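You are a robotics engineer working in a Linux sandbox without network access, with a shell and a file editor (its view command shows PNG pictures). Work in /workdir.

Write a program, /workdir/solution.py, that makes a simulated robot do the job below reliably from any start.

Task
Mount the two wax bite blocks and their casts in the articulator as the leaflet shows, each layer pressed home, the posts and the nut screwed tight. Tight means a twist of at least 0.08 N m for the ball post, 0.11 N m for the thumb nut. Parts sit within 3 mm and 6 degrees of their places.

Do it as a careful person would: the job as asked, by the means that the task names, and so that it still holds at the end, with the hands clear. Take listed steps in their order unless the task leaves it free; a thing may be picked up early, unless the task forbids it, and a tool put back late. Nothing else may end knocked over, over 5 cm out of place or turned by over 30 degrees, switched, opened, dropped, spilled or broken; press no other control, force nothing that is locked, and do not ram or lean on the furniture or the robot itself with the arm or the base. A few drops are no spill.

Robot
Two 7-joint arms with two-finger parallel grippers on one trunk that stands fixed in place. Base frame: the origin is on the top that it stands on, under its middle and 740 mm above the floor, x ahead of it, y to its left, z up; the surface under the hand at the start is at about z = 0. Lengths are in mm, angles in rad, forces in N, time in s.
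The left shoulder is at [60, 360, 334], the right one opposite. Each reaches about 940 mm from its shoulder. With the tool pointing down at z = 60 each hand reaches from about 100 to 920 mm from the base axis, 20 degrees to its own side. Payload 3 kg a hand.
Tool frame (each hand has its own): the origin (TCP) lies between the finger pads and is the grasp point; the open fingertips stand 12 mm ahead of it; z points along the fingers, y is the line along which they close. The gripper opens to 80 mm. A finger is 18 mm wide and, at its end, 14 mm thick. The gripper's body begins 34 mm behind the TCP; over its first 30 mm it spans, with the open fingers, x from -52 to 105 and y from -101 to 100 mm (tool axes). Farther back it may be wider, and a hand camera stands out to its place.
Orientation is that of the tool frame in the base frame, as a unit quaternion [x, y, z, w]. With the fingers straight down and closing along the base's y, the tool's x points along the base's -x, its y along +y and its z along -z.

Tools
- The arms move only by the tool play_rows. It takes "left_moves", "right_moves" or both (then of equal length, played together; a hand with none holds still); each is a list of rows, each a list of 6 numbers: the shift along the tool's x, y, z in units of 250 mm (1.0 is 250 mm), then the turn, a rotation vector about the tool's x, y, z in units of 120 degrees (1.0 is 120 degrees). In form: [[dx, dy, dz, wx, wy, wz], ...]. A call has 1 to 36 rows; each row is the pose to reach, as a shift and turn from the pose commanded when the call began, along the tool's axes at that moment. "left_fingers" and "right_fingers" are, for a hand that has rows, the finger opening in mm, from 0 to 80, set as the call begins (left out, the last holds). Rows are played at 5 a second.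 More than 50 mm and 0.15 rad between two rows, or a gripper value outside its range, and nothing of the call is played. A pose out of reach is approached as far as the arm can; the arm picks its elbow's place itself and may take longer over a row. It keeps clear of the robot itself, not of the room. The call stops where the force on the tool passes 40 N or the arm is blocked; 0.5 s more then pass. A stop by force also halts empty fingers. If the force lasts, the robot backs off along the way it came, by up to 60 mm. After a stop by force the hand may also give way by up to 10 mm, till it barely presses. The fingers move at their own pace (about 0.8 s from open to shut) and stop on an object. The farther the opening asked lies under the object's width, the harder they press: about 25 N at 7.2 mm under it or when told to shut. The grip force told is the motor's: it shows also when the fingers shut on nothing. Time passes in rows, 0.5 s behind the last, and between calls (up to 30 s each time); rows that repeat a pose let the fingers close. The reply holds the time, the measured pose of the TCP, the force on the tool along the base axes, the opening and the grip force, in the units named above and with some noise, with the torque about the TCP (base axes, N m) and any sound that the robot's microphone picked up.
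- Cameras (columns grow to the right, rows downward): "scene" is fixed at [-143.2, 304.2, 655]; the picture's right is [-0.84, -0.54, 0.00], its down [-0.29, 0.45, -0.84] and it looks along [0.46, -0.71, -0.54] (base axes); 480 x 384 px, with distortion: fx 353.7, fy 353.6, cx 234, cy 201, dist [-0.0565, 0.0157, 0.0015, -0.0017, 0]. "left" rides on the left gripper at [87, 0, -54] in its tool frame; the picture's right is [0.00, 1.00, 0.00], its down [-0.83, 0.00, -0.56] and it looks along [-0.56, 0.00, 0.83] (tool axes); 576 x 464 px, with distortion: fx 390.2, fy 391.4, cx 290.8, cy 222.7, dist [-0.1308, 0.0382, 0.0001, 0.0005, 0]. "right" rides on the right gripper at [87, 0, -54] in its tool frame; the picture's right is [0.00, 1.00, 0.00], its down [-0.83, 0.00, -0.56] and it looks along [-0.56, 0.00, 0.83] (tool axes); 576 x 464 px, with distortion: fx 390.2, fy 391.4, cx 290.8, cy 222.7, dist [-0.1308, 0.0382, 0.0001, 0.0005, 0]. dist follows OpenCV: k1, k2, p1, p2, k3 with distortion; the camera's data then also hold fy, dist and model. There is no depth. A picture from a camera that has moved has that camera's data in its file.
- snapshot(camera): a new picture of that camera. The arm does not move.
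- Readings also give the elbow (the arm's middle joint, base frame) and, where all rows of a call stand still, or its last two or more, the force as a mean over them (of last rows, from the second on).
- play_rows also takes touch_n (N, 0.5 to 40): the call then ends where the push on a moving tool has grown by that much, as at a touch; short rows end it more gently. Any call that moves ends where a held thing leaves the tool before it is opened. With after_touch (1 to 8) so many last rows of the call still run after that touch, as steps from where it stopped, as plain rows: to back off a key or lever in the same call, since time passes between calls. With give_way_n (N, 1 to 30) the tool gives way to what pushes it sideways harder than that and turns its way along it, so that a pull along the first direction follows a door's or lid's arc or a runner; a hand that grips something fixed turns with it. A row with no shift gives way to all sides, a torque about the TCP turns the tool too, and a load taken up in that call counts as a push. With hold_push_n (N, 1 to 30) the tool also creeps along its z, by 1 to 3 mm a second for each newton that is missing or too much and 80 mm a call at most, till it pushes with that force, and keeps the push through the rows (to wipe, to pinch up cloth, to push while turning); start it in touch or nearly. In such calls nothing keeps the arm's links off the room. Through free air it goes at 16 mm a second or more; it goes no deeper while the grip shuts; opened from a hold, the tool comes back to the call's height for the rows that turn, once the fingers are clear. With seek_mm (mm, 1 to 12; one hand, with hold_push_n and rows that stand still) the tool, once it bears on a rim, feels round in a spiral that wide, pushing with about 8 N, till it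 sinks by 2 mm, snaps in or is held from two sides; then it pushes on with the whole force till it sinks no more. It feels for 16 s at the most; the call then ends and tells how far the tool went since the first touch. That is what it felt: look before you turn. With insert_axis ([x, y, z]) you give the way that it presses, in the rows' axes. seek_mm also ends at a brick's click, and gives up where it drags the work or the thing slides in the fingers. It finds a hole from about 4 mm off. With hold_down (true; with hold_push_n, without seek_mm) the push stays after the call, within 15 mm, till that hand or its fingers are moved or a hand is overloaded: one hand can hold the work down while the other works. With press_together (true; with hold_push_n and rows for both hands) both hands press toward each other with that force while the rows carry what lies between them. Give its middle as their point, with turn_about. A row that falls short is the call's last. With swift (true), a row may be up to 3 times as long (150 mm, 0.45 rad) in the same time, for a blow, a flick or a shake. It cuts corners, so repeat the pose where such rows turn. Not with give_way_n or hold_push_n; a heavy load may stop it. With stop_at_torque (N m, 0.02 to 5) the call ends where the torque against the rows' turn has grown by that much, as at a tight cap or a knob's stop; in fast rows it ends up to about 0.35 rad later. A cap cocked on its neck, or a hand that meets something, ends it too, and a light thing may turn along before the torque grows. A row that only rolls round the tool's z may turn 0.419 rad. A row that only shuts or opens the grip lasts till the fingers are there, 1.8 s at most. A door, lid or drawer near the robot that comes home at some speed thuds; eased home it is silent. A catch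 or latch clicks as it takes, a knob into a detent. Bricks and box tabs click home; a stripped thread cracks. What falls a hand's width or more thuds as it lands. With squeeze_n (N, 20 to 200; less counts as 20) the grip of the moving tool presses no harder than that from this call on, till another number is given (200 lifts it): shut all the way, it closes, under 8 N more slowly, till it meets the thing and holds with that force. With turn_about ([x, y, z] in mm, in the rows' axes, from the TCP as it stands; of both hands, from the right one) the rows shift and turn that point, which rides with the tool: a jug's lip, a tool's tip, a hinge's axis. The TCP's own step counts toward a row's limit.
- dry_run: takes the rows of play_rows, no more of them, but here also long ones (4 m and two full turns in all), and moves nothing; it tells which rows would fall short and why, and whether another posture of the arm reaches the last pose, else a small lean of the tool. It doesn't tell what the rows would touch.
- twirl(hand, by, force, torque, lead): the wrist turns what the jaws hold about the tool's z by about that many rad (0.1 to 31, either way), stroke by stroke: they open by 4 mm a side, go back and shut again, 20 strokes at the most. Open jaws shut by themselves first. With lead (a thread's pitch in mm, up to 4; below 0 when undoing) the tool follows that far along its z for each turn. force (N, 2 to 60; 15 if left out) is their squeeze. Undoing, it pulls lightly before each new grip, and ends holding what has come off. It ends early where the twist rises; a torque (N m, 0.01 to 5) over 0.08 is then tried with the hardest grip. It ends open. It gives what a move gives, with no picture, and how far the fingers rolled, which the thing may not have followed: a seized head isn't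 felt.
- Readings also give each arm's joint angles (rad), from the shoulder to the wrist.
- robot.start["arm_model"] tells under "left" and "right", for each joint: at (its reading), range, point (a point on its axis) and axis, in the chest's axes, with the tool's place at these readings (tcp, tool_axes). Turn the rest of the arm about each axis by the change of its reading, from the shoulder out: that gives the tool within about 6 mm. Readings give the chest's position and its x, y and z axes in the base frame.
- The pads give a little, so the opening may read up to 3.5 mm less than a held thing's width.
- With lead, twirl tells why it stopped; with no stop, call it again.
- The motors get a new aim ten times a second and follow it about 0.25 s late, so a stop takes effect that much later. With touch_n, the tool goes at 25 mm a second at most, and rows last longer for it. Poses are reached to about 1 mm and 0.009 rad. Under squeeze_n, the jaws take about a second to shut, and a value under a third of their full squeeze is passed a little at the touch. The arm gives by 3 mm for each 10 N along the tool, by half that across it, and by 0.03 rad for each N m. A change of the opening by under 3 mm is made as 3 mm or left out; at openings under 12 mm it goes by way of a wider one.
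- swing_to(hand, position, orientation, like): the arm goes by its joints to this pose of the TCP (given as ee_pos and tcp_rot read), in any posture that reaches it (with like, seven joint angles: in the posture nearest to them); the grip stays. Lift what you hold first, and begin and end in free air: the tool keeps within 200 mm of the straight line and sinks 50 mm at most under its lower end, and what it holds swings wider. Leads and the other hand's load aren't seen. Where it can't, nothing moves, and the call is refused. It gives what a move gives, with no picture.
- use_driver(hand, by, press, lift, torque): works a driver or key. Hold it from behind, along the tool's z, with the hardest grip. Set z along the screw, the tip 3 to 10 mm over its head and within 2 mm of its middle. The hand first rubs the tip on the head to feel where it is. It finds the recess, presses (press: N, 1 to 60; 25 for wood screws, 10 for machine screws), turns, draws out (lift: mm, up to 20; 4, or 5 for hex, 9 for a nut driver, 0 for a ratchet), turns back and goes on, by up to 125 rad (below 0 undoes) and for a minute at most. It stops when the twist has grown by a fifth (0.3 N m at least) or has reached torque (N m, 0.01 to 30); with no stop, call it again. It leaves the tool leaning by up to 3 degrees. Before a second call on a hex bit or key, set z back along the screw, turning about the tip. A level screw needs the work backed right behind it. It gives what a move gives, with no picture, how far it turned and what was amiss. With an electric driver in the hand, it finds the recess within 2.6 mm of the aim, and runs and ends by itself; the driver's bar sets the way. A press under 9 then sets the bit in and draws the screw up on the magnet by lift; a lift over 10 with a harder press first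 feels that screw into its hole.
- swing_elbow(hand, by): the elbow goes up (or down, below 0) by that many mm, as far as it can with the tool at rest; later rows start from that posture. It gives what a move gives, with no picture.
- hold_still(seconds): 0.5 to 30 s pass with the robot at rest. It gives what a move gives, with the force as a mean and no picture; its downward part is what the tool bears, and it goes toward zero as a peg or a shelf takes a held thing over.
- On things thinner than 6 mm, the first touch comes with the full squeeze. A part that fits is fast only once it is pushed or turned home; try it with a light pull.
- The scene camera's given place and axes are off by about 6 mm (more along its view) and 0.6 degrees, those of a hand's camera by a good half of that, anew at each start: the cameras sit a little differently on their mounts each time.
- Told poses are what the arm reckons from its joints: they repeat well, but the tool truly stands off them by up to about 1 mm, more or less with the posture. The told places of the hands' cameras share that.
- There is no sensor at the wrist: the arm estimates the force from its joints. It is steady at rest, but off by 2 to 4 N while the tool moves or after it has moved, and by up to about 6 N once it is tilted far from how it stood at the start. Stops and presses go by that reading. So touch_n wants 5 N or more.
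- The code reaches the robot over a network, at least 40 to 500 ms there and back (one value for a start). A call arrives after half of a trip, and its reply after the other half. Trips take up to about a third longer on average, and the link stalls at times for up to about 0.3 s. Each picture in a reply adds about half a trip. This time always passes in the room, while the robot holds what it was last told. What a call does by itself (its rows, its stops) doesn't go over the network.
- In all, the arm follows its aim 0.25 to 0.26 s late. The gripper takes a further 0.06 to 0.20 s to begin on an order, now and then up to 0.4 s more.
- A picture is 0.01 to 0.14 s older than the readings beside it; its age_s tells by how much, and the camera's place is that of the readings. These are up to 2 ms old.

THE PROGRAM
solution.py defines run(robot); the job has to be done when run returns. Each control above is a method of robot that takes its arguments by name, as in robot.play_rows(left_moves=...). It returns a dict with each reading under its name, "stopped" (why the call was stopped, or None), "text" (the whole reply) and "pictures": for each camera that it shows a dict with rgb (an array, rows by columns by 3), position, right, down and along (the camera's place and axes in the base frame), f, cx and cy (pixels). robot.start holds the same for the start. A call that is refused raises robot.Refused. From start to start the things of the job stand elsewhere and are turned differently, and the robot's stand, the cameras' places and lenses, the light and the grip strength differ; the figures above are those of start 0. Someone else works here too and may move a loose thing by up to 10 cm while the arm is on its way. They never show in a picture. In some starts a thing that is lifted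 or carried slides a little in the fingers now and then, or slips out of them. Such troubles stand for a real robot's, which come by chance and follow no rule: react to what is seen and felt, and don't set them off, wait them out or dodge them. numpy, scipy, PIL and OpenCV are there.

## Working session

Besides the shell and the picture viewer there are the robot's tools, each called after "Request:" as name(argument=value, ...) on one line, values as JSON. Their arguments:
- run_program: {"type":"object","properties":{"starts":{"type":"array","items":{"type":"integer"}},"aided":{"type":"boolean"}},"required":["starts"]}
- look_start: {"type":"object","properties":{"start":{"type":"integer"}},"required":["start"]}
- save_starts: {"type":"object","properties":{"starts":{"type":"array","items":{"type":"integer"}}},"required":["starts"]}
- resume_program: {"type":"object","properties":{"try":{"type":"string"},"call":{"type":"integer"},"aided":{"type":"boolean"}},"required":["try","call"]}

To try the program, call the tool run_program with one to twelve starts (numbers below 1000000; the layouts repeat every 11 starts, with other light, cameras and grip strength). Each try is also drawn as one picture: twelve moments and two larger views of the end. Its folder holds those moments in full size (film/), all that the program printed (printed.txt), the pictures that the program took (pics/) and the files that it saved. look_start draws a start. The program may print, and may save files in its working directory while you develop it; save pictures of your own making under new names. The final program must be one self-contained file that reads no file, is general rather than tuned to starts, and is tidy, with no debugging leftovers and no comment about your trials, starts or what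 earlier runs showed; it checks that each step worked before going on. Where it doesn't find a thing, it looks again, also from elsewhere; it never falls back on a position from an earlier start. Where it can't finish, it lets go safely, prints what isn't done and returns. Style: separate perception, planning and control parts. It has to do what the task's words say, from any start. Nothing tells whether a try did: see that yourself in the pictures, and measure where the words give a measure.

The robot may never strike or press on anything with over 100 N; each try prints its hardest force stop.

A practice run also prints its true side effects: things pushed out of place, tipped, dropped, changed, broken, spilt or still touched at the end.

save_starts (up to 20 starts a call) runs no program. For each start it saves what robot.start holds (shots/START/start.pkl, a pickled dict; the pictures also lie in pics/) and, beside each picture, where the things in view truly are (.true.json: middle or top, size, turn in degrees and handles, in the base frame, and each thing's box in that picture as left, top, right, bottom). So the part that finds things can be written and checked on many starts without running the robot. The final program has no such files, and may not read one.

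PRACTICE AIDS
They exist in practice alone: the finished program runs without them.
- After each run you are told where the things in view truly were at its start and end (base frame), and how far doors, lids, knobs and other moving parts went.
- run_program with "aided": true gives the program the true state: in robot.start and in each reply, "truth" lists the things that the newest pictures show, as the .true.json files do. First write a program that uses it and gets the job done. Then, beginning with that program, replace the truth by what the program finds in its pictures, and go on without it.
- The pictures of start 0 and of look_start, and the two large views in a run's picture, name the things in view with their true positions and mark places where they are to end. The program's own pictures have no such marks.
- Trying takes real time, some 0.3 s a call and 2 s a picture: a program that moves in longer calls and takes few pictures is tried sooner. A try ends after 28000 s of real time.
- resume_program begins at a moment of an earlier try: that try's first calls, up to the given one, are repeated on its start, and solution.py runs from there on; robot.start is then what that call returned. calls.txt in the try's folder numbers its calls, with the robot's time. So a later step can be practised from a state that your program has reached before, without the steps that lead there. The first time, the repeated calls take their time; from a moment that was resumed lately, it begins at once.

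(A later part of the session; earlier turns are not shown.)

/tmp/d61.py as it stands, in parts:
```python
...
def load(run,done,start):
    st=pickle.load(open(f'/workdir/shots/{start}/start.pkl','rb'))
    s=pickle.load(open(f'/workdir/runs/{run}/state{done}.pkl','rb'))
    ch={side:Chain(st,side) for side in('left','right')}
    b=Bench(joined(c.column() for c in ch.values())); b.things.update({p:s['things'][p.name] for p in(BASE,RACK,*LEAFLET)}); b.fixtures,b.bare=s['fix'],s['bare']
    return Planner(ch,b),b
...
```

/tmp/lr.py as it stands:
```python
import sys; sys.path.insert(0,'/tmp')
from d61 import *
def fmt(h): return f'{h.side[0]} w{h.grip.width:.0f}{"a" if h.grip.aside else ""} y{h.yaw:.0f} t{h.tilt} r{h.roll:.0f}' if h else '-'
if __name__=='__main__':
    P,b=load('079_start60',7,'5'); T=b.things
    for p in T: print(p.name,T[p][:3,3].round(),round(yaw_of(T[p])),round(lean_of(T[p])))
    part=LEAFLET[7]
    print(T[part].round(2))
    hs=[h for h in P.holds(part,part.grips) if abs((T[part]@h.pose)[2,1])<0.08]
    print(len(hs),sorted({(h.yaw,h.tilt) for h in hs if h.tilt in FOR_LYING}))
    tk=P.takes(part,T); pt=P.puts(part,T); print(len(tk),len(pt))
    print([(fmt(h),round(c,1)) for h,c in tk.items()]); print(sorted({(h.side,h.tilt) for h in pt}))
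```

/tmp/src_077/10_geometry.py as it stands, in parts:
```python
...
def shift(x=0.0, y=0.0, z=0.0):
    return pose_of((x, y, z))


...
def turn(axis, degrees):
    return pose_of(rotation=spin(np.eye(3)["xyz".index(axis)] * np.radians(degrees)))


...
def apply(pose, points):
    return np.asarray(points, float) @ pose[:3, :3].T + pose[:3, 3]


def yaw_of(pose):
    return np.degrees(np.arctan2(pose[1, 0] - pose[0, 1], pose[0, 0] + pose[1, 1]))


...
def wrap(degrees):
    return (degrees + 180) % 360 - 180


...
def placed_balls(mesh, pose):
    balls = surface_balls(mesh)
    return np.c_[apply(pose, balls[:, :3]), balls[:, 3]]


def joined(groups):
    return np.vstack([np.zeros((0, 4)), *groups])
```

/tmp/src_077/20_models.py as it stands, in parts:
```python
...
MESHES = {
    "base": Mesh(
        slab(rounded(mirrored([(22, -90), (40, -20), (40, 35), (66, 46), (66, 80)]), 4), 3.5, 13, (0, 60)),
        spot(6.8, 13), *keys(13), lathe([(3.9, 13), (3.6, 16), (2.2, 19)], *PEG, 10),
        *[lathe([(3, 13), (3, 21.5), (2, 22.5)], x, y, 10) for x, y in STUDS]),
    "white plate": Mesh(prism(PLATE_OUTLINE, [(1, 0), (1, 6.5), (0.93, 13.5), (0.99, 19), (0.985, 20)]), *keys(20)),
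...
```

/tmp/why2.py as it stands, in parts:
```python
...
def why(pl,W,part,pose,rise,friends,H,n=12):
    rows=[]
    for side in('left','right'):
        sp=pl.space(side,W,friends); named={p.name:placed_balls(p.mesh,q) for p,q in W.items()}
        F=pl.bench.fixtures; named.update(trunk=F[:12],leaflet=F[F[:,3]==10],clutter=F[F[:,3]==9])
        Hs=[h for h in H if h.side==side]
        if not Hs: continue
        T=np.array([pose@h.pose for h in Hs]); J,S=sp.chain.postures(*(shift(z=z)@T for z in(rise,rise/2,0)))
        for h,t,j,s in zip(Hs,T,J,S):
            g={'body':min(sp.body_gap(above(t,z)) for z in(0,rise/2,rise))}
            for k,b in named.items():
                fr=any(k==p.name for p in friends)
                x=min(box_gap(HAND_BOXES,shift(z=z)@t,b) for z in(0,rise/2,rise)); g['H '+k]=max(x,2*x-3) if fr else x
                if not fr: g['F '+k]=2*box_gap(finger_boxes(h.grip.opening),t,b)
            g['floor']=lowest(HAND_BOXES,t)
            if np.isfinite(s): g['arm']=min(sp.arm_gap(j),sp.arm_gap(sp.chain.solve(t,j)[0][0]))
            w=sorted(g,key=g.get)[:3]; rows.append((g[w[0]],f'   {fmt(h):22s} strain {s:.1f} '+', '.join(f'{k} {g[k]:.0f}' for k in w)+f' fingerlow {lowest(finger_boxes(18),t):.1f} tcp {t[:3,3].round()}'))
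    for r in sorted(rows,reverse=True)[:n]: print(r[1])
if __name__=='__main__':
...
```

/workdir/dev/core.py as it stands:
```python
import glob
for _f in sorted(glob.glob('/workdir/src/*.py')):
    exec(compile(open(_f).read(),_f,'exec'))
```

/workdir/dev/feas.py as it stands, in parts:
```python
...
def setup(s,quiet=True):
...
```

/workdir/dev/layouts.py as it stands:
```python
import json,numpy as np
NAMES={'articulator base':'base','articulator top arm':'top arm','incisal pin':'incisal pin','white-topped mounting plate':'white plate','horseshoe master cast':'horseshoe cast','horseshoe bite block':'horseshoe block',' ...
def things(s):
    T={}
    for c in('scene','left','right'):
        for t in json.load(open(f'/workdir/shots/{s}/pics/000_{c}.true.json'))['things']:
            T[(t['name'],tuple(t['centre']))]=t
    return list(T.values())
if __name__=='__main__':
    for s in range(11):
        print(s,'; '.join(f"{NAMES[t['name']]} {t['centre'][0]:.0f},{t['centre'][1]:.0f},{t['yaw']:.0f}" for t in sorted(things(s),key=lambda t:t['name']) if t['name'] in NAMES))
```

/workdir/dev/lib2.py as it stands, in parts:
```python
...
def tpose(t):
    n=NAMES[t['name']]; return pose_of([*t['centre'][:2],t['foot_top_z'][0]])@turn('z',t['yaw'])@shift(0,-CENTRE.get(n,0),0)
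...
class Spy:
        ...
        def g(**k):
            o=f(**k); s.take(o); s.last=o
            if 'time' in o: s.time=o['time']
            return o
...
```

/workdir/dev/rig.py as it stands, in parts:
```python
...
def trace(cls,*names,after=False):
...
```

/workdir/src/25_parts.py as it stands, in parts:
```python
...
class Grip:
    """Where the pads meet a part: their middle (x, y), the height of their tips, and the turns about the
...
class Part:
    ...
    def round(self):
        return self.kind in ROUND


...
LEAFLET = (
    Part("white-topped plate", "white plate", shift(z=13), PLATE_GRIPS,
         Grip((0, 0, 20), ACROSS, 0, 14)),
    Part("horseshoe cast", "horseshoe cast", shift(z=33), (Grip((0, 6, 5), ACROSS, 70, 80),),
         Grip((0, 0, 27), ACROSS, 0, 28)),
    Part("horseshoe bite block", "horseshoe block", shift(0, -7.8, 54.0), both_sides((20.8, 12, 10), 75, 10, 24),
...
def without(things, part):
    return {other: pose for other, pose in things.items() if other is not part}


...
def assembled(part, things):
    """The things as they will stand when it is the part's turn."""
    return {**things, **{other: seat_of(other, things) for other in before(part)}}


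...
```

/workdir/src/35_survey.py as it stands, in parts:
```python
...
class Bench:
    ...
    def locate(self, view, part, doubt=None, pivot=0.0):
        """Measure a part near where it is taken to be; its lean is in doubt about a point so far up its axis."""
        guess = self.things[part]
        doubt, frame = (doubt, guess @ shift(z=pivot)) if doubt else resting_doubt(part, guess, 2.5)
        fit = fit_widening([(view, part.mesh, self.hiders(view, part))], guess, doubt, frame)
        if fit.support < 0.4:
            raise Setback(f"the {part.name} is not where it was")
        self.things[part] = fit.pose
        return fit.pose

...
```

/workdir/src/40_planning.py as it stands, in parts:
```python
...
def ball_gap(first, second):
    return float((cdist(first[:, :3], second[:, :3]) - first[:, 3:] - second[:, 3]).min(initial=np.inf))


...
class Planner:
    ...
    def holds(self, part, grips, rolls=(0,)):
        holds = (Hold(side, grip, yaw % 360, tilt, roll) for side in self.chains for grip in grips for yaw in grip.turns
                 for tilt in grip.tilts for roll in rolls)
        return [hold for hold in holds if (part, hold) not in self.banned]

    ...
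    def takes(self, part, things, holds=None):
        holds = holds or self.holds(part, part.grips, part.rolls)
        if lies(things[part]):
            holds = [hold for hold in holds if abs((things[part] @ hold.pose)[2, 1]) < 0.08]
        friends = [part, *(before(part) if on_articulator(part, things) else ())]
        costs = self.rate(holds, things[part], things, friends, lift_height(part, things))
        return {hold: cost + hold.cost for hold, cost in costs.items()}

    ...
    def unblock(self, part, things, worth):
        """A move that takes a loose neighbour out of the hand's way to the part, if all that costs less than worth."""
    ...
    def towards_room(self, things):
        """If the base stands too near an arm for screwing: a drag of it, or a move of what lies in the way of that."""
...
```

View /workdir/runs/083_start100/film.png

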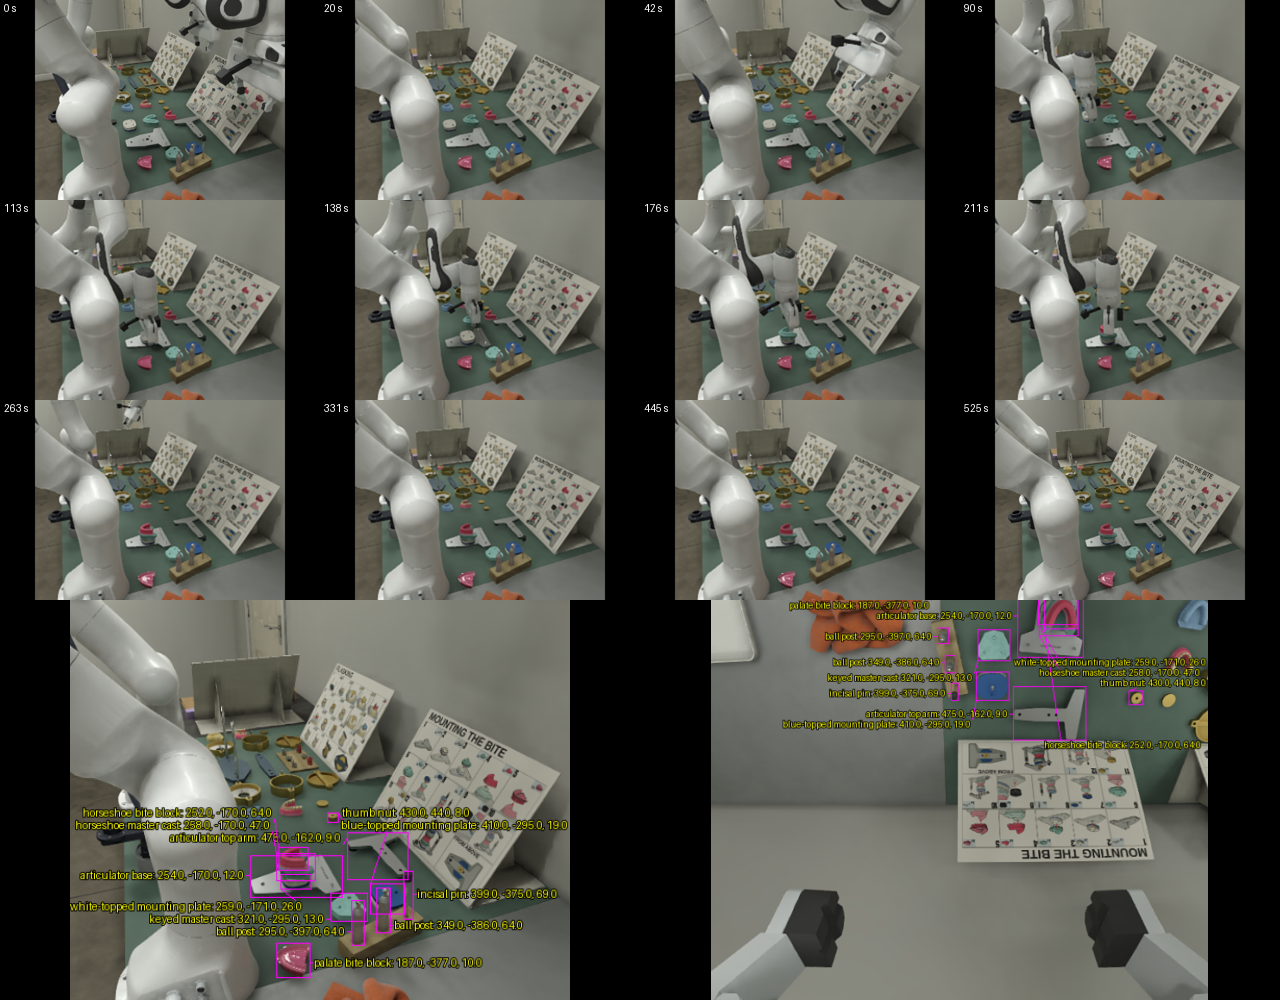

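```bash
cd /workdir; grep -l "is not where it was" runs/*/trace.txt | wc -l; ls -d runs/0{3[0-9],4[0-9],5[0-9],6[0-9],7[0-9]}_*/trace.txt 2>/dev/null | wc -l; grep -H "SETBACK.*is not where it was" runs/*/trace.txt | grep -v articulator | sed 's/runs.//; s/.trace.txt//; s/SETBACK the//; s/ is not where it was//' | awk -F'[_:]' '!s[$2 $NF]++' | head -40; cat dev/feas.py | head -50; cat dev/surveys.py
```

```text
14
81
032_start23:[126 207s]  palate bite block
034_start44:[624 1739s]  top arm
043_start52:[170 317s]  palate bite block
043_start58:[34 74s]  white-topped plate
073_start62:[130 228s]  palate bite block
073_start65:[481 1147s]  thumb nut
073_start67:[33 64s]  white-topped plate
078_start60:[65 138s]  horseshoe cast
078_start63:[116 249s]  palate bite block
078_start67:[34 74s]  white-topped plate
import sys,time; sys.path.insert(0,'/workdir/dev')
from survey_data import *
def setup(s,quiet=True):
    st=pickle.load(open(f'/workdir/shots/{s%11}/start.pkl','rb')); C={k:Chain(st,k) for k in('left','right')}
    b=Bench(joined(c.column() for c in C.values())); f=f'/tmp/bench{s}.pkl'
    if quiet and os.path.exists(f):
        th,b.fixtures,b.bare=pickle.load(open(f,'rb')); b.things.update({p:th[p.name] for p in(BASE,RACK,*LEAFLET)}); return Planner(C,b),b.things
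    V,T,c=load(s); t=time.time(); m=mat_hue(V[6:9]),mat_hue(V[9:12])
    b.survey(Overview([(v,m[0]) for v in V[6:9]]+[(v,m[1]) for v in V[9:11]]),[])
    pickle.dump(({p.name:q for p,q in b.things.items()},b.fixtures,b.bare),open(f,'wb'))
    if not quiet:
        o=[]
        for p,q in b.things.items():
            tr=[dict(t,yaw=t.get('yaw',0)) for t in T if NAMES.get(t['name'])==p.kind]; g=min(map(tpose,tr),key=lambda g:distance(g,q))
            c=q@shift(z=63) if p is PIN else q
            o.append(f'{np.linalg.norm((c-g)[:2,3]):.1f}'+('' if p.round else f'/{wrap(yaw_of(q)-yaw_of(g)):.0f}'))
        print(s,*o,'foot',b.fixtures[12,0]-11,len(b.fixtures),f'{time.time()-t:.0f}s',flush=True)
    return Planner(C,b),b.things
def fmt(h): return f'{h.side[0]} w{h.grip.width:.0f}{"a" if h.grip.aside else ""} y{h.yaw:.0f} t{h.tilt} r{h.roll:.0f}' if h else '-'
def say(n,m,t): print(f'  {n:28s} {m.cost:4.1f} {fmt(m.take):22s} {fmt(m.put):22s}',*((m.goal[:2,3],round(yaw_of(m.goal))) if m.take else ()),f'{time.time()-t:.0f}s',flush=True)
def simulate(pl,W):
    for k in range(4):
        t=time.time(); m=pl.towards_room(W)
        if not m.take: break
        say('ROOM '+m.part.name,m,t); W[m.part]=m.goal
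    for part in LEAFLET:
        for k in range(4):
            t=time.time(); m=pl.towards_mounting(part,W); W[m.part]=m.goal if m.take else seat_of(part,W); on=on_articulator(part,W)
            if m.cost>2 or not on: say(part.name if on else '  relay '+m.part.name,m,t)
            if on: break
        if part.torque:
            w=pl.turning(part,W)
            if not w or w[1]<60: print('     turning',part.name,w and (fmt(w[0]),w[1]))
        if part.push and not pl.push(part,W): print('     no push',part.name)
if __name__=='__main__':
    for s in map(int,sys.argv[2:]):
        if sys.argv[1]=='d': setup(s,False)
        else: print('== layout',s%11); simulate(*setup(s))
"""Collects the overview pictures of all surveys in past runs."""
import sys,pickle,glob,re,os; sys.path.insert(0,'/workdir/dev')
from core import *
def collect():
    out=[]
    for d in sorted(glob.glob('/workdir/runs/*')):
        try: T=open(d+'/trace.txt').read().splitlines(); L=pickle.load(open(d+'/log.pkl','rb'))
        except Exception: continue
        seen=set()
        for l in T:
            m=re.match(r'\[(\d+) \d+s\] survey \((.*)\)',l)
            if not m: continue
            done=len([x for x in m.group(2).split(', ') if x]); n=int(m.group(1))
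            if done in seen and "54" not in d: continue
            seen.add(done); S=[x for x in L if x['n']>n][:6]
            if len(S)==6 and all(x['pic']['position'][2]>400 for x in S) and 'cor' in S[0]:
                truth={}
                for x in S:
                    for t in x['truth'] or []: truth[(t['name'],tuple(np.round(np.array(t['centre'])/8)))]=t
                out.append(dict(run=os.path.basename(d),done=done,looks=[{k:x[k] for k in('side','pic','cor','w')} for x in S],truth=list(truth.values())))
    pickle.dump(out,open('/tmp/surveys.pkl','wb')); return out
def overview(s):
    V=[(x['side'],View(x['pic'],x['cor'],x['w'])) for x in s['looks']]
    mats={k:mat_hue([v for t,v in V if t==k]) for k in {k for k,_ in V}}
    return Overview([(v,mats[k]) for k,v in V])
if __name__=='__main__':
    o=collect(); print(len(o),' '.join(f"{s['run'][:3]}/{s['run'][9:]}:{s['done']}{'' if s['truth'] else '?'}" for s in o))
```

```bash
cd /workdir; ls /tmp/bench*.pkl | tr '\n' ' '; cat > /tmp/mc.py <<'E'
import sys,time,pickle,os; sys.path.insert(0,'/workdir/dev')
from feas import *
def world(s):
    pl,W=setup(s); f=f'/tmp/room{s}.pkl'
    if os.path.exists(f): d=pickle.load(open(f,'rb')); W.update({p:d[p.name] for p in W}); return pl,W
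    for k in range(4):
        m=pl.towards_room(W)
        if not m.take: break
        W[m.part]=m.goal
    pickle.dump({p.name:q for p,q in W.items()},open(f,'wb')); return pl,W
def cases(s,pl,W,n,parts):
    rng=np.random.default_rng(s)
    for i in parts:
        part=LEAFLET[i]; T=assembled(part,W); k=0
        ped=np.array([(60,360,10,62),(60,-360,10,62.)])
        others=joined([ped,pl.bench.fixtures[pl.bench.fixtures[:,2]<60],*(placed_balls(p.mesh,q) for p,q in without(T,part).items())])
        for _ in range(n*20):
            a=rng.uniform(0,2*np.pi); r=rng.uniform(50,100); q=shift(r*np.cos(a),r*np.sin(a))@T[part]@turn('z',rng.uniform(-20,20))
            if ball_gap(placed_balls(part.mesh,q),others)>8 and q[0,3]>90:
                yield i,{**T,part:q}; k+=1
                if k==n: break
if __name__=='__main__':
    cv2.setNumThreads(1); out=[]
    for s in map(int,sys.argv[2:]):
        pl,W=world(s); row={}
        for i,T in cases(s,pl,W,8,(0,1,2,3,4,5,8,9,10)):
            ok=bool(pl.takes(LEAFLET[i],T)); row.setdefault(i,[]).append(ok)
            if not ok: out.append((s,i,{p.name:q for p,q in T.items()}))
        print(s,{i:f'{sum(v)}/{len(v)}' for i,v in row.items()},flush=True)
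    pickle.dump(out,open(sys.argv[1],'wb'))
E
export OMP_NUM_THREADS=1 OPENBLAS_NUM_THREADS=1; (timeout 560 python /tmp/mc.py /tmp/mcA.pkl 0 1 2 3 4 > /tmp/mcA.txt 2>&1 &); timeout 560 python /tmp/mc.py /tmp/mcB.pkl 5 6 7 8 9 10 > /tmp/mcB.txt 2>&1; cat /tmp/mcA.txt /tmp/mcB.txt
```

```text
/tmp/bench11.pkl /tmp/bench12.pkl /tmp/bench13.pkl /tmp/bench14.pkl /tmp/bench15.pkl /tmp/bench16.pkl /tmp/bench17.pkl /tmp/bench18.pkl /tmp/bench19.pkl /tmp/bench20.pkl /tmp/bench21.pkl Traceback (most recent call last):
  File "/tmp/mc.py", line 25, in <module>
    pl,W=world(s); row={}
         ~~~~~^^^
  File "/tmp/mc.py", line 4, in world
    pl,W=setup(s); f=f'/tmp/room{s}.pkl'
         ~~~~~^^^
  File "/workdir/dev/feas.py", line 8, in setup
    V,T,c=load(s); t=time.time(); m=mat_hue(V[6:9]),mat_hue(V[9:12])
          ~~~~^^^
  File "/workdir/dev/survey_data.py", line 6, in load
    d=glob.glob(f'/workdir/runs/03[1-2]_start{s}')[0]; L=pickle.load(open(d+'/log.pkl','rb'))
      ~~~~~~~~~~~~~~~~~~~~~~~~~~~~~~~~~~~~~~~~~~~~^^^
IndexError: list index out of range
Traceback (most recent call last):
  File "/tmp/mc.py", line 25, in <module>
    pl,W=world(s); row={}
         ~~~~~^^^
  File "/tmp/mc.py", line 4, in world
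    pl,W=setup(s); f=f'/tmp/room{s}.pkl'
         ~~~~~^^^
  File "/workdir/dev/feas.py", line 8, in setup
    V,T,c=load(s); t=time.time(); m=mat_hue(V[6:9]),mat_hue(V[9:12])
          ~~~~^^^
  File "/workdir/dev/survey_data.py", line 6, in load
    d=glob.glob(f'/workdir/runs/03[1-2]_start{s}')[0]; L=pickle.load(open(d+'/log.pkl','rb'))
      ~~~~~~~~~~~~~~~~~~~~~~~~~~~~~~~~~~~~~~~~~~~~^^^
IndexError: list index out of range
```

```bash
cd /workdir; export OMP_NUM_THREADS=1 OPENBLAS_NUM_THREADS=1; (timeout 560 python /tmp/mc.py /tmp/mcA.pkl 11 12 13 14 15 > /tmp/mcA.txt 2>&1 &); timeout 560 python /tmp/mc.py /tmp/mcB.pkl 16 17 18 19 20 21 > /tmp/mcB.txt 2>&1; cat /tmp/mcA.txt /tmp/mcB.txt
```

```text
11 {0: '7/8', 1: '7/8', 2: '8/8', 3: '8/8', 4: '8/8', 5: '8/8', 8: '8/8', 9: '8/8', 10: '8/8'}
12 {0: '8/8', 1: '6/8', 2: '8/8', 3: '4/8', 4: '8/8', 5: '8/8', 8: '8/8', 9: '7/8', 10: '7/8'}
13 {0: '8/8', 1: '5/8', 2: '8/8', 3: '4/8', 4: '8/8', 5: '8/8', 8: '8/8', 9: '8/8', 10: '8/8'}
14 {0: '8/8', 1: '5/8', 2: '8/8', 3: '4/8', 4: '8/8', 5: '8/8', 8: '8/8', 9: '6/8', 10: '7/8'}
15 {0: '7/8', 1: '5/8', 2: '8/8', 3: '8/8', 4: '8/8', 5: '8/8', 8: '8/8', 9: '8/8', 10: '8/8'}
16 {0: '8/8', 1: '8/8', 2: '8/8', 3: '8/8', 4: '8/8', 5: '8/8', 8: '8/8', 9: '7/8', 10: '8/8'}
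17 {0: '8/8', 1: '7/8', 2: '8/8', 3: '6/8', 4: '8/8', 5: '8/8', 8: '8/8', 9: '8/8', 10: '8/8'}
18 {0: '8/8', 1: '7/8', 2: '8/8', 3: '7/8', 4: '7/8', 5: '8/8', 8: '8/8', 9: '8/8', 10: '6/8'}
19 {0: '5/8', 1: '7/8', 2: '8/8', 3: '8/8', 4: '8/8', 5: '8/8', 8: '6/8', 9: '8/8', 10: '8/8'}
```

```bash
cd /workdir; export OMP_NUM_THREADS=1 OPENBLAS_NUM_THREADS=1; (timeout 1500 python /tmp/mc.py /tmp/mcB.pkl 16 17 18 19 20 21 > /tmp/mcB.txt 2>&1 &) ; cat > /tmp/mc2.py <<'E'
import sys; sys.path.insert(0,'/tmp')
from mc import *
from why2 import why
cache={}
def load_cases(f):
    for s,i,d in pickle.load(open(f,'rb')):
        if s not in cache: cache[s]=world(s)
        pl,W=cache[s]; W.update({p:d[p.name] for p in W}); yield s,LEAFLET[i],pl,W
if __name__=='__main__':
  for s,part,pl,T in load_cases(sys.argv[1]):
    t=time.time(); m=pl.unblock(part,T,np.inf)
    print(s,part.name,T[part][:2,3].round(),round(yaw_of(T[part])),'->',m.part.name if m.take else 'NONE',f'{time.time()-t:.0f}s',flush=True)
    if not m.take: why(pl,T,part,T[part],50,[part],pl.holds(part,part.grips,part.rolls)[::1 if not part.round else 7],0)
E
sed -i 's/    for r in sorted(rows,reverse=True)\[:n\]: print(r\[1\])/    for r in sorted([r for r in rows if n or "inf" not in r[1]],reverse=True)[:n or 1]: print(r[1].split(" fingerlow")[0] if not n else r[1])/' /tmp/why2.py; timeout 570 python /tmp/mc2.py /tmp/mcA.pkl
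```

```text
11 white-topped plate [ 163. -379.] -109 -> NONE 1s
   l w70a y270 t-26 r0    strain 2.4 body -16, floor 15, arm 23
11 horseshoe cast [ 240. -270.] -106 -> NONE 0s
   r w70 y90 t47 r0       strain 0.1 F clutter 0, H clutter 6, floor 12
12 horseshoe cast [350.  56.] -109 -> NONE 0s
   r w70 y270 t-14 r0     strain 0.1 F clutter -7, H clutter 19, H horseshoe bite block 24
12 horseshoe cast [319.  53.] -107 -> NONE 0s
   r w70 y90 t26 r0       strain 0.1 F clutter -13, H clutter 17, body 24
12 palate bite block [ 131. -290.] -95 -> NONE 0s
   l w63 y90 t47 r0       strain 0.2 body -18, H horseshoe bite block 3, H first ball post 6
12 palate bite block [ 168. -345.] -103 -> NONE 0s
   l w63 y270 t-20 r0     strain 0.1 body -12, F clutter -10, H post holder -4
12 palate bite block [ 130. -279.] -98 -> NONE 0s
   l w63 y90 t47 r0       strain 0.1 body -12, H horseshoe bite block -2, H horseshoe cast 0
12 palate bite block [ 149. -315.] -128 -> NONE 0s
   l w51 y180 t47 r0      strain 0.3 body -31, floor 12, H horseshoe bite block 17
12 top arm [ 416. -170.] -7 -> NONE 0s
   r w32 y270 t33 r-7     strain 0.3 H second ball post 4, H first ball post 4, body 24
12 thumb nut [397. 103.] -4 -> NONE 1s
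   l w26 y30 t-14 r0      strain 0.6 F clutter 1, H clutter 1, body 24
13 horseshoe cast [281. -48.] -71 -> incisal table 9s
13 horseshoe cast [268. -49.] -63 -> incisal table 8s
13 horseshoe cast [312. -61.] -75 -> NONE 0s
   r w70 y90 t47 r0       strain 0.1 F articulator base -9, floor 13, body 24
13 palate bite block [  91. -259.] -115 -> NONE 0s
   l w65 y236 t47 r0      strain 0.4 body -19, arm -13, floor 12
13 palate bite block [ 127. -262.] -106 -> NONE 0s
   l w51 y0 t-26 r0       strain 0.3 body -11, H articulator base 3, floor 15
13 palate bite block [ 189. -242.] -117 -> NONE 0s
   l w65 y304 t-7 r0      strain 0.0 F articulator base -3, H horseshoe cast 16, H horseshoe bite block 16
13 palate bite block [ 131. -262.] -115 -> NONE 0s
   l w51 y0 t-26 r0       strain 0.3 body -7, H articulator base 1, floor 15
14 horseshoe cast [366. -49.] -82 -> NONE 0s
   r w70 y90 t47 r0       strain 0.1 F articulator base 1, H horseshoe bite block 5, H top arm 11
14 horseshoe cast [328.  51.] -98 -> NONE 0s
   r w70 y90 t26 r0       strain 0.1 F clutter -13, H clutter 17, body 24
14 horseshoe cast [253.  39.] -86 -> NONE 0s
   r w70 y90 t47 r0       strain 0.1 F clutter -13, H clutter 8, floor 12
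14 palate bite block [ 124. -281.] -82 -> NONE 0s
   l w63 y90 t47 r0       strain 0.2 body -16, floor 13, H post holder 13
14 palate bite block [ 135. -250.] -97 -> NONE 0s
   r w51 y180 t47 r0      strain 1.8 body 2, floor 10, H palate bite block 20
14 palate bite block [ 167. -324.] -99 -> NONE 0s
   l w63 y270 t-26 r0     strain 0.1 H first ball post -5, body -3, H post holder 0
14 palate bite block [ 271. -279.] -86 -> keyed cast 3s
14 top arm [ 420. -137.] 8 -> NONE 0s
   r w32 y270 t-20 r-7    strain 1.5 F second ball post -11, H second ball post -11, F articulator base -0
14 top arm [ 467. -254.] -8 -> NONE 0s
   r w32 y270 t40 r0      strain 0.3 H first ball post 1, H leaflet 5, H top arm 15
14 thumb nut [482. 146.] 15 -> NONE 1s
   l w26 y300 t18 r0      strain 0.0 F clutter -1, H leaflet 2, H clutter 17
15 white-topped plate [ 172. -408.] -104 -> NONE 0s
   r w70a y90 t47 r0      strain 1.7 body 0, floor 11, H articulator base 24
15 horseshoe cast [ 227. -303.] -100 -> incisal table 6s
15 horseshoe cast [ 262. -308.] -91 -> incisal table 8s
15 horseshoe cast [ 362. -395.] -83 -> NONE 0s
   l w70 y270 t33 r0      strain 3.0 F articulator base 1, F white-topped plate 3, arm 17
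```

```bash
cd /workdir; cat > /tmp/mv.py <<'E'
import sys,pickle,glob,re; sys.path.insert(0,'/workdir/dev')
from core import *
from lib2 import NAMES,tpose
seen=set()
for d in sorted(glob.glob('runs/0[3-7]*')):
    try: T=open(d+'/trace.txt').read(); 
    except: continue
    m=re.search(r'\[(\d+) \d+s\] SETBACK the (.*) is not where it was',T)
    if not m or 'articulator' in m.group(2): continue
    try: L=pickle.load(open(d+'/log.pkl','rb'))
    except: continue
    n=int(m.group(1)); kind=next(p.kind for p in LEAFLET if p.name==m.group(2))
    bef={};aft={}
    for x in L:
        for t in x['truth'] or []:
            if x['n']<n-1: bef[t['name']]=t
            elif x['n']<n+22: aft[t['name']]=t
    nm=next((k for k in aft if NAMES.get(k)==kind),None)
    if not nm or nm not in bef: print(d,kind,'no truth'); continue
    a,b=np.array(bef[nm]['centre']),np.array(aft[nm]['centre']); me=placed_balls(MESHES[kind],tpose(aft[nm])); g={}
    for k,t in {**bef,**aft}.items():
        if k==nm or 'centre' not in t: continue
        if NAMES.get(k) in MESHES: g[k]=ball_gap(me,placed_balls(MESHES[NAMES[k]],tpose(dict(t,yaw=t.get('yaw',0)))))
        elif 'size' in t: g[k]=np.linalg.norm(me[:,:2]-t['centre'][:2],axis=1).min()-max(t['size'][:2])/2
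    w=sorted(g,key=g.get)[:2]
    print(d[5:],kind,a[:2].round(),b[:2].round(),f"d={np.linalg.norm(a-b):.0f} dyaw={wrap(aft[nm].get('yaw',0)-bef[nm].get('yaw',0)):.0f} ped={min(np.hypot(b[0]-60,abs(b[1])-360),999):.0f}",[(k,round(g[k])) for k in w])
E
python /tmp/mv.py; cat /tmp/mcB.txt
```

```text
032_start23 palate block [ 205. -299.] [ 159. -240.] d=75 dyaw=6 ped=156 [('articulator base', 21), ('white-topped mounting plate', 46)]
034_start44 top arm [ 400. -463.] [ 247. -461.] d=184 dyaw=36 ped=213 [('blue-topped mounting plate', -1), ('articulator base', 1)]
043_start52 palate block [ 400. -476.] [ 399. -476.] d=3 dyaw=-4 ped=358 [('horseshoe bite block', 1), ('bite leaflet', 8)]
043_start58 white plate [ 158. -108.] [249. -72.] d=98 dyaw=3 ped=344 [('articulator base', 20), ('horseshoe master cast', 26)]
073_start62 palate block [ 127. -206.] [ 145. -257.] d=54 dyaw=-5 ped=134 [('articulator base', 52), ('post holder', 81)]
073_start65 thumb nut [ 290. -168.] [ 272. -163.] d=22 dyaw=-39 ped=289 [('articulator top arm', 1), ('blue-topped mounting plate', 3)]
073_start67 white plate [216. -39.] [226.  25.] d=65 dyaw=-2 ped=374 [('incisal table', 31), ('blue stone cast', 39)]
078_start60 horseshoe cast [329. -21.] [240. -18.] d=89 dyaw=3 ped=386 [('thumb nut', 56), ('articulator base', 59)]
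078_start63 palate block [ 184. -604.] [ 116. -546.] d=89 dyaw=-4 ped=194 [('articulator base', 64), ('white-topped mounting plate', 109)]
078_start67 white plate [216. -39.] [256.  44.] d=92 dyaw=5 ped=372 [('blue stone cast', 19), ('horseshoe master cast', 32)]
```

```bash
cd /workdir; pkill -f mc.py; cat /tmp/mcB.txt; python - <<'E'
s=open('/tmp/mc.py').read()
s=s.replace("ped=np.array([(60,360,10,62),(60,-360,10,62.)])","ped=np.array([(60,360,10,70),(60,-360,10,70.)])").replace("others)>8","others)>17").replace("rng.uniform(-20,20)","rng.uniform(-8,8)")
s=s.replace("for i,T in cases(s,pl,W,8,(0,1,2,3,4,5,8,9,10)):","for i,T in itertools.chain(cases(s,pl,W,20,(3,)),cases(s,pl,W,12,(0,1)),cases(s,pl,W,4,(4,5,9))):")
open('/tmp/mc.py','w').write(s)
E
export OMP_NUM_THREADS=1 OPENBLAS_NUM_THREADS=1; (timeout 1500 python /tmp/mc.py /tmp/mcA.pkl 11 12 13 14 15 > /tmp/mcA.txt 2>&1 &); timeout 570 python /tmp/mc.py /tmp/mcB.pkl 16 17 18 19 20 21 > /tmp/mcB.txt 2>&1; cat /tmp/mcA.txt /tmp/mcB.txt
```

```text
16 {0: '8/8', 1: '8/8', 2: '8/8', 3: '8/8', 4: '8/8', 5: '8/8', 8: '8/8', 9: '7/8', 10: '8/8'}
11 {3: '20/20', 0: '11/12', 1: '12/12', 4: '4/4', 5: '4/4'}
12 {3: '14/20', 0: '12/12', 1: '10/12', 4: '4/4', 5: '4/4', 9: '4/4'}
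13 {3: '14/20', 0: '12/12', 1: '0/2', 4: '4/4', 5: '4/4', 9: '3/4'}
14 {3: '15/20', 0: '12/12', 1: '10/12', 4: '4/4', 5: '4/4', 9: '4/4'}
15 {3: '20/20', 0: '11/12', 1: '12/12', 4: '4/4', 5: '4/4', 9: '4/4'}
16 {3: '17/20', 0: '12/12', 1: '12/12', 4: '4/4', 5: '4/4', 9: '3/3'}
17 {3: '16/20', 0: '12/12', 1: '10/12', 4: '4/4', 5: '4/4', 9: '4/4'}
18 {3: '19/20', 0: '12/12', 1: '11/12', 4: '4/4', 5: '4/4', 9: '4/4'}
19 {3: '20/20', 0: '11/12', 1: '11/12', 4: '4/4', 5: '4/4', 9: '4/4'}
20 {3: '17/20', 0: '12/12', 1: '11/12', 4: '4/4', 5: '4/4', 9: '4/4'}
21 {3: '14/20', 0: '12/12', 1: '3/3', 4: '4/4', 5: '4/4', 9: '4/4'}
```

```bash
cd /workdir; export OMP_NUM_THREADS=1 OPENBLAS_NUM_THREADS=1; (timeout 570 python /tmp/mc2.py /tmp/mcA.pkl > /tmp/a.txt &) ; timeout 570 python /tmp/mc2.py /tmp/mcB.pkl > /tmp/b.txt; sleep 5; cat /tmp/a.txt /tmp/b.txt | paste - - | sed 's/ bite block//; s/-> NONE [0-9]*s//; s/  */ /g; s/strain//; s/articulator //g; s/ball //g' | cut -c1-130
```

```text
11 white-topped plate [ 178. -380.] -85 	 l w70a y270 t-26 r0  0.1 body -3, H horseshoe cast -1, floor 15
12 palate [ 219. -250.] -118 	 l w51 y0 t10 r0  0.0 H horseshoe bite block 2, body 5, arm 9
12 palate [ 133. -259.] -111 	 l w51 y0 t-26 r0  0.3 body -5, H base 1, floor 15
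12 palate [ 147. -257.] -112 	 l w51 y0 t-26 r0  0.3 H base 1, body 4, floor 15
12 palate [ 151. -267.] -113 	 l w51 y0 t-26 r0  0.3 body -1, H base 1, H horseshoe cast 6
12 palate [ 138. -273.] -109 	 l w51 y180 t47 r0  1.5 body -14, H horseshoe bite block -5, arm 5
12 palate [ 138. -254.] -108 	 l w51 y0 t-26 r0  0.3 body 2, H base 2, floor 15
12 horseshoe cast [340. 42.] -99 	 r w70 y90 t47 r0  0.1 F clutter -6, H thumb nut -2, H horseshoe 9
12 horseshoe cast [349. 47.] -97 	 r w70 y90 t40 r0  0.1 F clutter -3, H thumb nut 6, H clutter 10
13 palate [ 130. -263.] -100 	 l w51 y180 t47 r0  1.5 body -11, H horseshoe bite block -3, H horseshoe cast 9
13 palate [ 112. -253.] -97 	 l w51 y0 t-26 r0  0.3 body -11, arm 6, floor 15
13 palate [ 232. -302.] -100 -> keyed cast 8s	13 palate bite block [ 119. -252.] -104 
 l w51 y0 t-26 r0  0.3 body -6, H base 11, floor 15	13 palate [ 127. -262.] -106 
 l w51 y0 t-26 r0  0.3 body -11, H base 4, floor 15	13 palate [ 131. -262.] -109 
 l w51 y0 t-26 r0  0.3 body -8, H base 1, floor 15	13 horseshoe cast [289. -52.] -80 
 r w70 y90 t47 r0  0.1 F base 2, floor 13, H base 18	13 horseshoe cast [260. -59.] -84 -> incisal table 10s
13 top arm [ 418. -157.] -1 	 r w32 y90 t-26 r0  0.3 H second post 2, H first post 11, H top arm 14
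14 palate [ 269. -296.] -92 -> keyed cast 3s	14 palate bite block [ 174. -339.] -100 
 l w62 y270 t-26 r0  0.1 H post holder -10, H first post -7, F clutter -6	14 palate [ 157. -296.] -97 
 l w63 y270 t-26 r0  0.1 body -3, H first post 5, H keyed cast 9	14 palate [ 148. -273.] -103 
 l w63 y90 t47 r0  0.1 body -4, H first post -3, H second post 7	14 palate [ 135. -250.] -99 
16 palate [ 136. -272.] -63 	 r w63 y90 t47 r0  1.7 body 1, floor 15, H post holder 19
16 palate [ 107. -252.] -73 	 l w63 y90 t47 r0  0.2 body 0, floor 15, H base 24
16 palate [ 124. -258.] -69 	 r w63 y90 t47 r0  2.1 body 3, floor 15, H base 24
17 palate [ 157. -295.] -78 	 r w63 y90 t47 r0  1.7 body 1, H horseshoe bite block 14, floor 14
17 palate [ 139. -278.] -80 	 r w63 y90 t47 r0  2.5 body -4, floor 14, H base 24
17 palate [ 175. -332.] -82 -> keyed cast 3s	17 palate bite block [ 173. -336.] -84 -> keyed cast 3s
17 horseshoe cast [345. 34.] -91 	 r w70 y270 t40 r0  0.3 F clutter -11, H clutter 4, H horseshoe cast 20
17 horseshoe cast [282. -70.] -93 	 r w70 y270 t47 r0  0.4 F white-topped plate -4, F base 2, floor 12
18 palate [ 115. -260.] -74 	 l w63 y90 t47 r0  0.2 body -4, H post holder 15, floor 15
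18 horseshoe cast [265. -54.] -93 	 r w70 y270 t47 r0  0.4 F white-topped plate 1, F base 7, floor 13
19 white-topped plate [ 185. -377.] -78 	 r w70a y90 t47 r0  1.5 body 2, floor 12, H horseshoe cast 22
19 horseshoe cast [ 376. -298.] -94 -> top arm 4s	20 palate [ 173. -310.] -93 -> keyed cast 3s
20 palate [ 150. -283.] -82 	 r w63 y90 t47 r0  1.9 body 1, H second post 8, floor 15
20 palate [ 151. -293.] -89 	 l w63 y270 t-26 r0  0.1 body -6, H keyed cast 6, floor 18
20 horseshoe cast [257. -11.] -88 -> incisal table 9s	21 palate [ 136. -264.] -98 
 l w51 y180 t47 r0  1.5 body -8, floor 11, H horseshoe 12	21 palate bite block [ 94. -239.] -99 
 r w51 y180 t47 r0  1.8 body -2, floor 11, H palate 20	21 palate bite block [ 101. -243.] -107 
 l w51 y0 t-26 r0  0.3 body -2, arm 8, floor 14	21 palate [ 101. -248.] -96 
 l w51 y0 t-26 r0  0.3 body -10, arm -4, floor 14	21 palate [ 159. -277.] -105 
 r w51 y180 t47 r0  2.4 body -1, H horseshoe -0, floor 11	21 palate bite block [ 94. -247.] -98 
 l w51 y0 t-26 r0  0.3 body -10, arm -8, floor 14	
```

```bash
cd /workdir; cat > /tmp/mc3.py <<'E'
import sys; sys.path.insert(0,'/tmp')
from mc2 import *
def hs(pl,part,grips,rolls=(0,)): return pl.holds(part,grips,rolls)
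pal=LEAFLET[3]; base_t=(0,-7,-14,-20,-26,10,18,26,33,40,47); wide=base_t+(-31,53)
A=[replace(g,tilts=(-31,53),point=(*g.point[:2],7)) for g in pal.grips]
B=[Grip((0,9,7),tuple(range(0,360,15)),60,78,tilts=(-14,-26,-31,18,33,47,53))]
C=[Grip((0,9,7),tuple(range(0,360,15)),60,78,aside=9,tilts=(-14,-26,-31,18,33,47,53))]
D=[replace(g,tilts=(-14,-26,-31,18,33,47,53),aside=7,point=(*g.point[:2],7)) for g in pal.grips]
for s,part,pl,T in load_cases(sys.argv[1]):
    if part is not pal: continue
    r=[len(pl.takes(part,T,hs(pl,part,G))) for G in(A,D,B,C)]+[len(pl.takes(part,T,hs(pl,part,A+list(pal.grips),(-8,8))))]
    print(s,T[part][:2,3].round(),round(np.hypot(*(apply(T[part],(0,9,0))[:2]-(60,-360)))),r,flush=True)
E
export OMP_NUM_THREADS=1 OPENBLAS_NUM_THREADS=1; (timeout 570 python /tmp/mc3.py /tmp/mcA.pkl > /tmp/a.txt &) ; timeout 570 python /tmp/mc3.py /tmp/mcB.pkl > /tmp/b.txt; sleep 8; cat /tmp/a.txt /tmp/b.txt
```

```text
12 [ 219. -250.] 198 [0, 0, 0, 1, 1]
12 [ 133. -259.] 127 [0, 0, 0, 2, 0]
12 [ 147. -257.] 138 [1, 3, 4, 4, 2]
12 [ 151. -267.] 134 [0, 2, 1, 2, 1]
12 [ 138. -273.] 121 [0, 0, 0, 0, 0]
12 [ 138. -254.] 135 [0, 1, 1, 2, 0]
13 [ 130. -263.] 124 [0, 0, 0, 1, 0]
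13 [ 112. -253.] 122 [0, 0, 0, 7, 0]
13 [ 232. -302.] 189 [0, 1, 3, 0, 2]
13 [ 119. -252.] 126 [0, 1, 0, 7, 0]
13 [ 127. -262.] 123 [0, 0, 0, 1, 0]
13 [ 131. -262.] 124 [0, 0, 0, 2, 0]
14 [ 269. -296.] 227 [0, 0, 6, 3, 6]
14 [ 174. -339.] 124 [0, 0, 0, 0, 0]
14 [ 157. -296.] 124 [0, 3, 4, 15, 2]
14 [ 148. -273.] 128 [2, 4, 10, 25, 2]
14 [ 135. -250.] 137 [4, 8, 30, 29, 14]
16 [ 136. -272.] 124 [7, 11, 7, 20, 13]
16 [ 107. -252.] 124 [4, 9, 4, 16, 10]
16 [ 124. -258.] 128 [7, 14, 10, 31, 17]
17 [ 157. -295.] 125 [6, 4, 7, 12, 9]
17 [ 139. -278.] 121 [2, 5, 2, 6, 7]
17 [ 175. -332.] 128 [2, 3, 4, 15, 13]
17 [ 173. -336.] 124 [0, 2, 2, 5, 6]
18 [ 115. -260.] 121 [2, 5, 2, 6, 5]
20 [ 173. -310.] 132 [0, 0, 5, 8, 4]
20 [ 150. -283.] 126 [7, 7, 4, 14, 15]
20 [ 151. -293.] 120 [0, 2, 2, 4, 0]
21 [ 136. -264.] 128 [0, 1, 0, 13, 0]
21 [  94. -239.] 127 [1, 5, 9, 25, 6]
21 [ 101. -243.] 125 [2, 4, 11, 16, 4]
21 [ 101. -248.] 122 [0, 1, 3, 13, 3]
21 [ 159. -277.] 134 [0, 0, 4, 2, 0]
21 [  94. -247.] 120 [0, 1, 1, 12, 0]
```

```bash
cd /workdir; sed -n 95,198p src/10_geometry.py
```

```text
def between(a, b, share):
    rotation = a[:3, :3] @ spin(spin_of(inverse(a) @ b) * share)
    return pose_of(a[:3, 3] + share * (b[:3, 3] - a[:3, 3]), rotation)


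class Mesh:
    """Closed shells, each lofted through rings of equally many points."""

    CREASE = np.cos(np.radians(55))

    def __init__(self, *lofts):
        self.lofts = [np.asarray(loft, float) for loft in lofts]
        points, faces, count = [], [], 0
        for loft in self.lofts:
            shell_points, shell_faces = self._shell(loft)
            points.append(shell_points)
            faces.append(shell_faces + count)
            count += len(shell_points)
        self.points, self.faces = np.vstack(points), np.vstack(faces)
        a, b, c = self.points[self.faces].transpose(1, 0, 2)
        self.normals = unit(np.cross(b - a, c - a))
        sides = np.sort(self.faces[:, [0, 1, 1, 2, 2, 0]].reshape(-1, 2), axis=1)
        order = np.lexsort(sides.T)
        self.edges, self.edge_faces = sides[order[::2]], (order // 3).reshape(-1, 2)
        first, second = self.normals[self.edge_faces].transpose(1, 0, 2)
        self.creases = (first * second).sum(1) < self.CREASE

    @staticmethod
    def _shell(loft):
        rings, size = loft.shape[:2]
        points = np.vstack([loft.reshape(-1, 3), loft[0].mean(0), loft[-1].mean(0)])
        here, beside = np.arange(size), (np.arange(size) + 1) % size
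        last, hub = (rings - 1) * size, np.full(size, rings * size)
        faces = [np.c_[beside, here, hub], np.c_[last + here, last + beside, hub + 1]]
        for start in range(0, last, size):
            faces += [np.c_[here, beside, beside + size] + start, np.c_[here, beside + size, here + size] + start]
        faces = np.vstack(faces)
        return points, faces if np.linalg.det(points[faces]).sum() > 0 else faces[:, ::-1]


def mirrored(half):
    """Outline from its half at x >= 0."""
    half = np.asarray(half, float)
    return np.vstack([half, (half[half[:, 0] > 0] * (-1, 1))[::-1]])


def rounded(outline, radius):
    """Outline with its corners replaced by curves that begin so far from them."""
    back, ahead = (unit(np.roll(outline, step, 0) - outline) * radius for step in (1, -1))
    curves = [outline + back * (1 - s) ** 2 + ahead * s ** 2 for s in (0, 0.33, 0.67, 1)]
    return np.stack(curves, 1).reshape(-1, 2)


def prism(outline, levels):
    """Loft of an outline through (scale, height) levels."""
    return [np.c_[outline * scale, np.full(len(outline), z)] for scale, z in levels]


def slab(outline, bottom, top, hub):
    """Loft of a flat plate whose outline is star-shaped about the hub."""
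    return np.array(prism(outline - hub, [(1e-3, bottom), (1, bottom), (1, top), (1e-3, top)])) + (*hub, 0)


def lathe(profile, x=0.0, y=0.0, sides=20):
    """Loft of a (radius, height) profile about an upright axis."""
    angles = np.arange(sides) * 2 * np.pi / sides
    circle = np.c_[np.cos(angles), np.sin(angles)] * 2 / (1 + np.cos(np.pi / sides))
    return np.array(prism(circle, profile)) + (x, y, 0)


def block(x, y, z):
    return prism(np.array([(x[0], y[0]), (x[1], y[0]), (x[1], y[1]), (x[0], y[1])]), [(1, z[0]), (1, z[1])])


def sweep(half_arch, section, end=1.0, stations=21, swell=0.0):
    """Loft of an (outward, height) section along an arch; swell moves its outer half out at each station."""
    half = np.asarray(half_arch, float)
    curve = CubicSpline(np.linspace(-1, 1, 2 * len(half) - 1), np.vstack([(half[:0:-1] * (-1, 1)), half]))
    along = np.linspace(-end, end, stations)
    outward = unit(curve(along, 1)[:, ::-1] * (1, -1))
    offset, height = np.asarray(section, float).T
    offset = offset + np.outer(np.broadcast_to(swell, stations), offset > 0)
    plan = curve(along)[:, None] + outward[:, None] * offset[..., None]
    return np.dstack([plan, np.tile(height, (stations, 1))])


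@functools.cache
def surface_balls(mesh):
    """Small balls spread over the surface of a mesh, its corners included."""
    shares = np.array([(a, b, 16 - a - b) for a in range(17) for b in range(17 - a)]) / 16
    points = (shares @ mesh.points[mesh.faces]).reshape(-1, 3)
    points = points[np.argsort(-np.linalg.norm(points - points.mean(0), axis=1))]
    points = points[np.unique(np.floor(points / 8), axis=0, return_index=True)[1]]
    return np.c_[points, np.full(len(points), 0.5)]


def placed_balls(mesh, pose):
    balls = surface_balls(mesh)
    return np.c_[apply(pose, balls[:, :3]), balls[:, 3]]


def joined(groups):
    return np.vstack([np.zeros((0, 4)), *groups])
```

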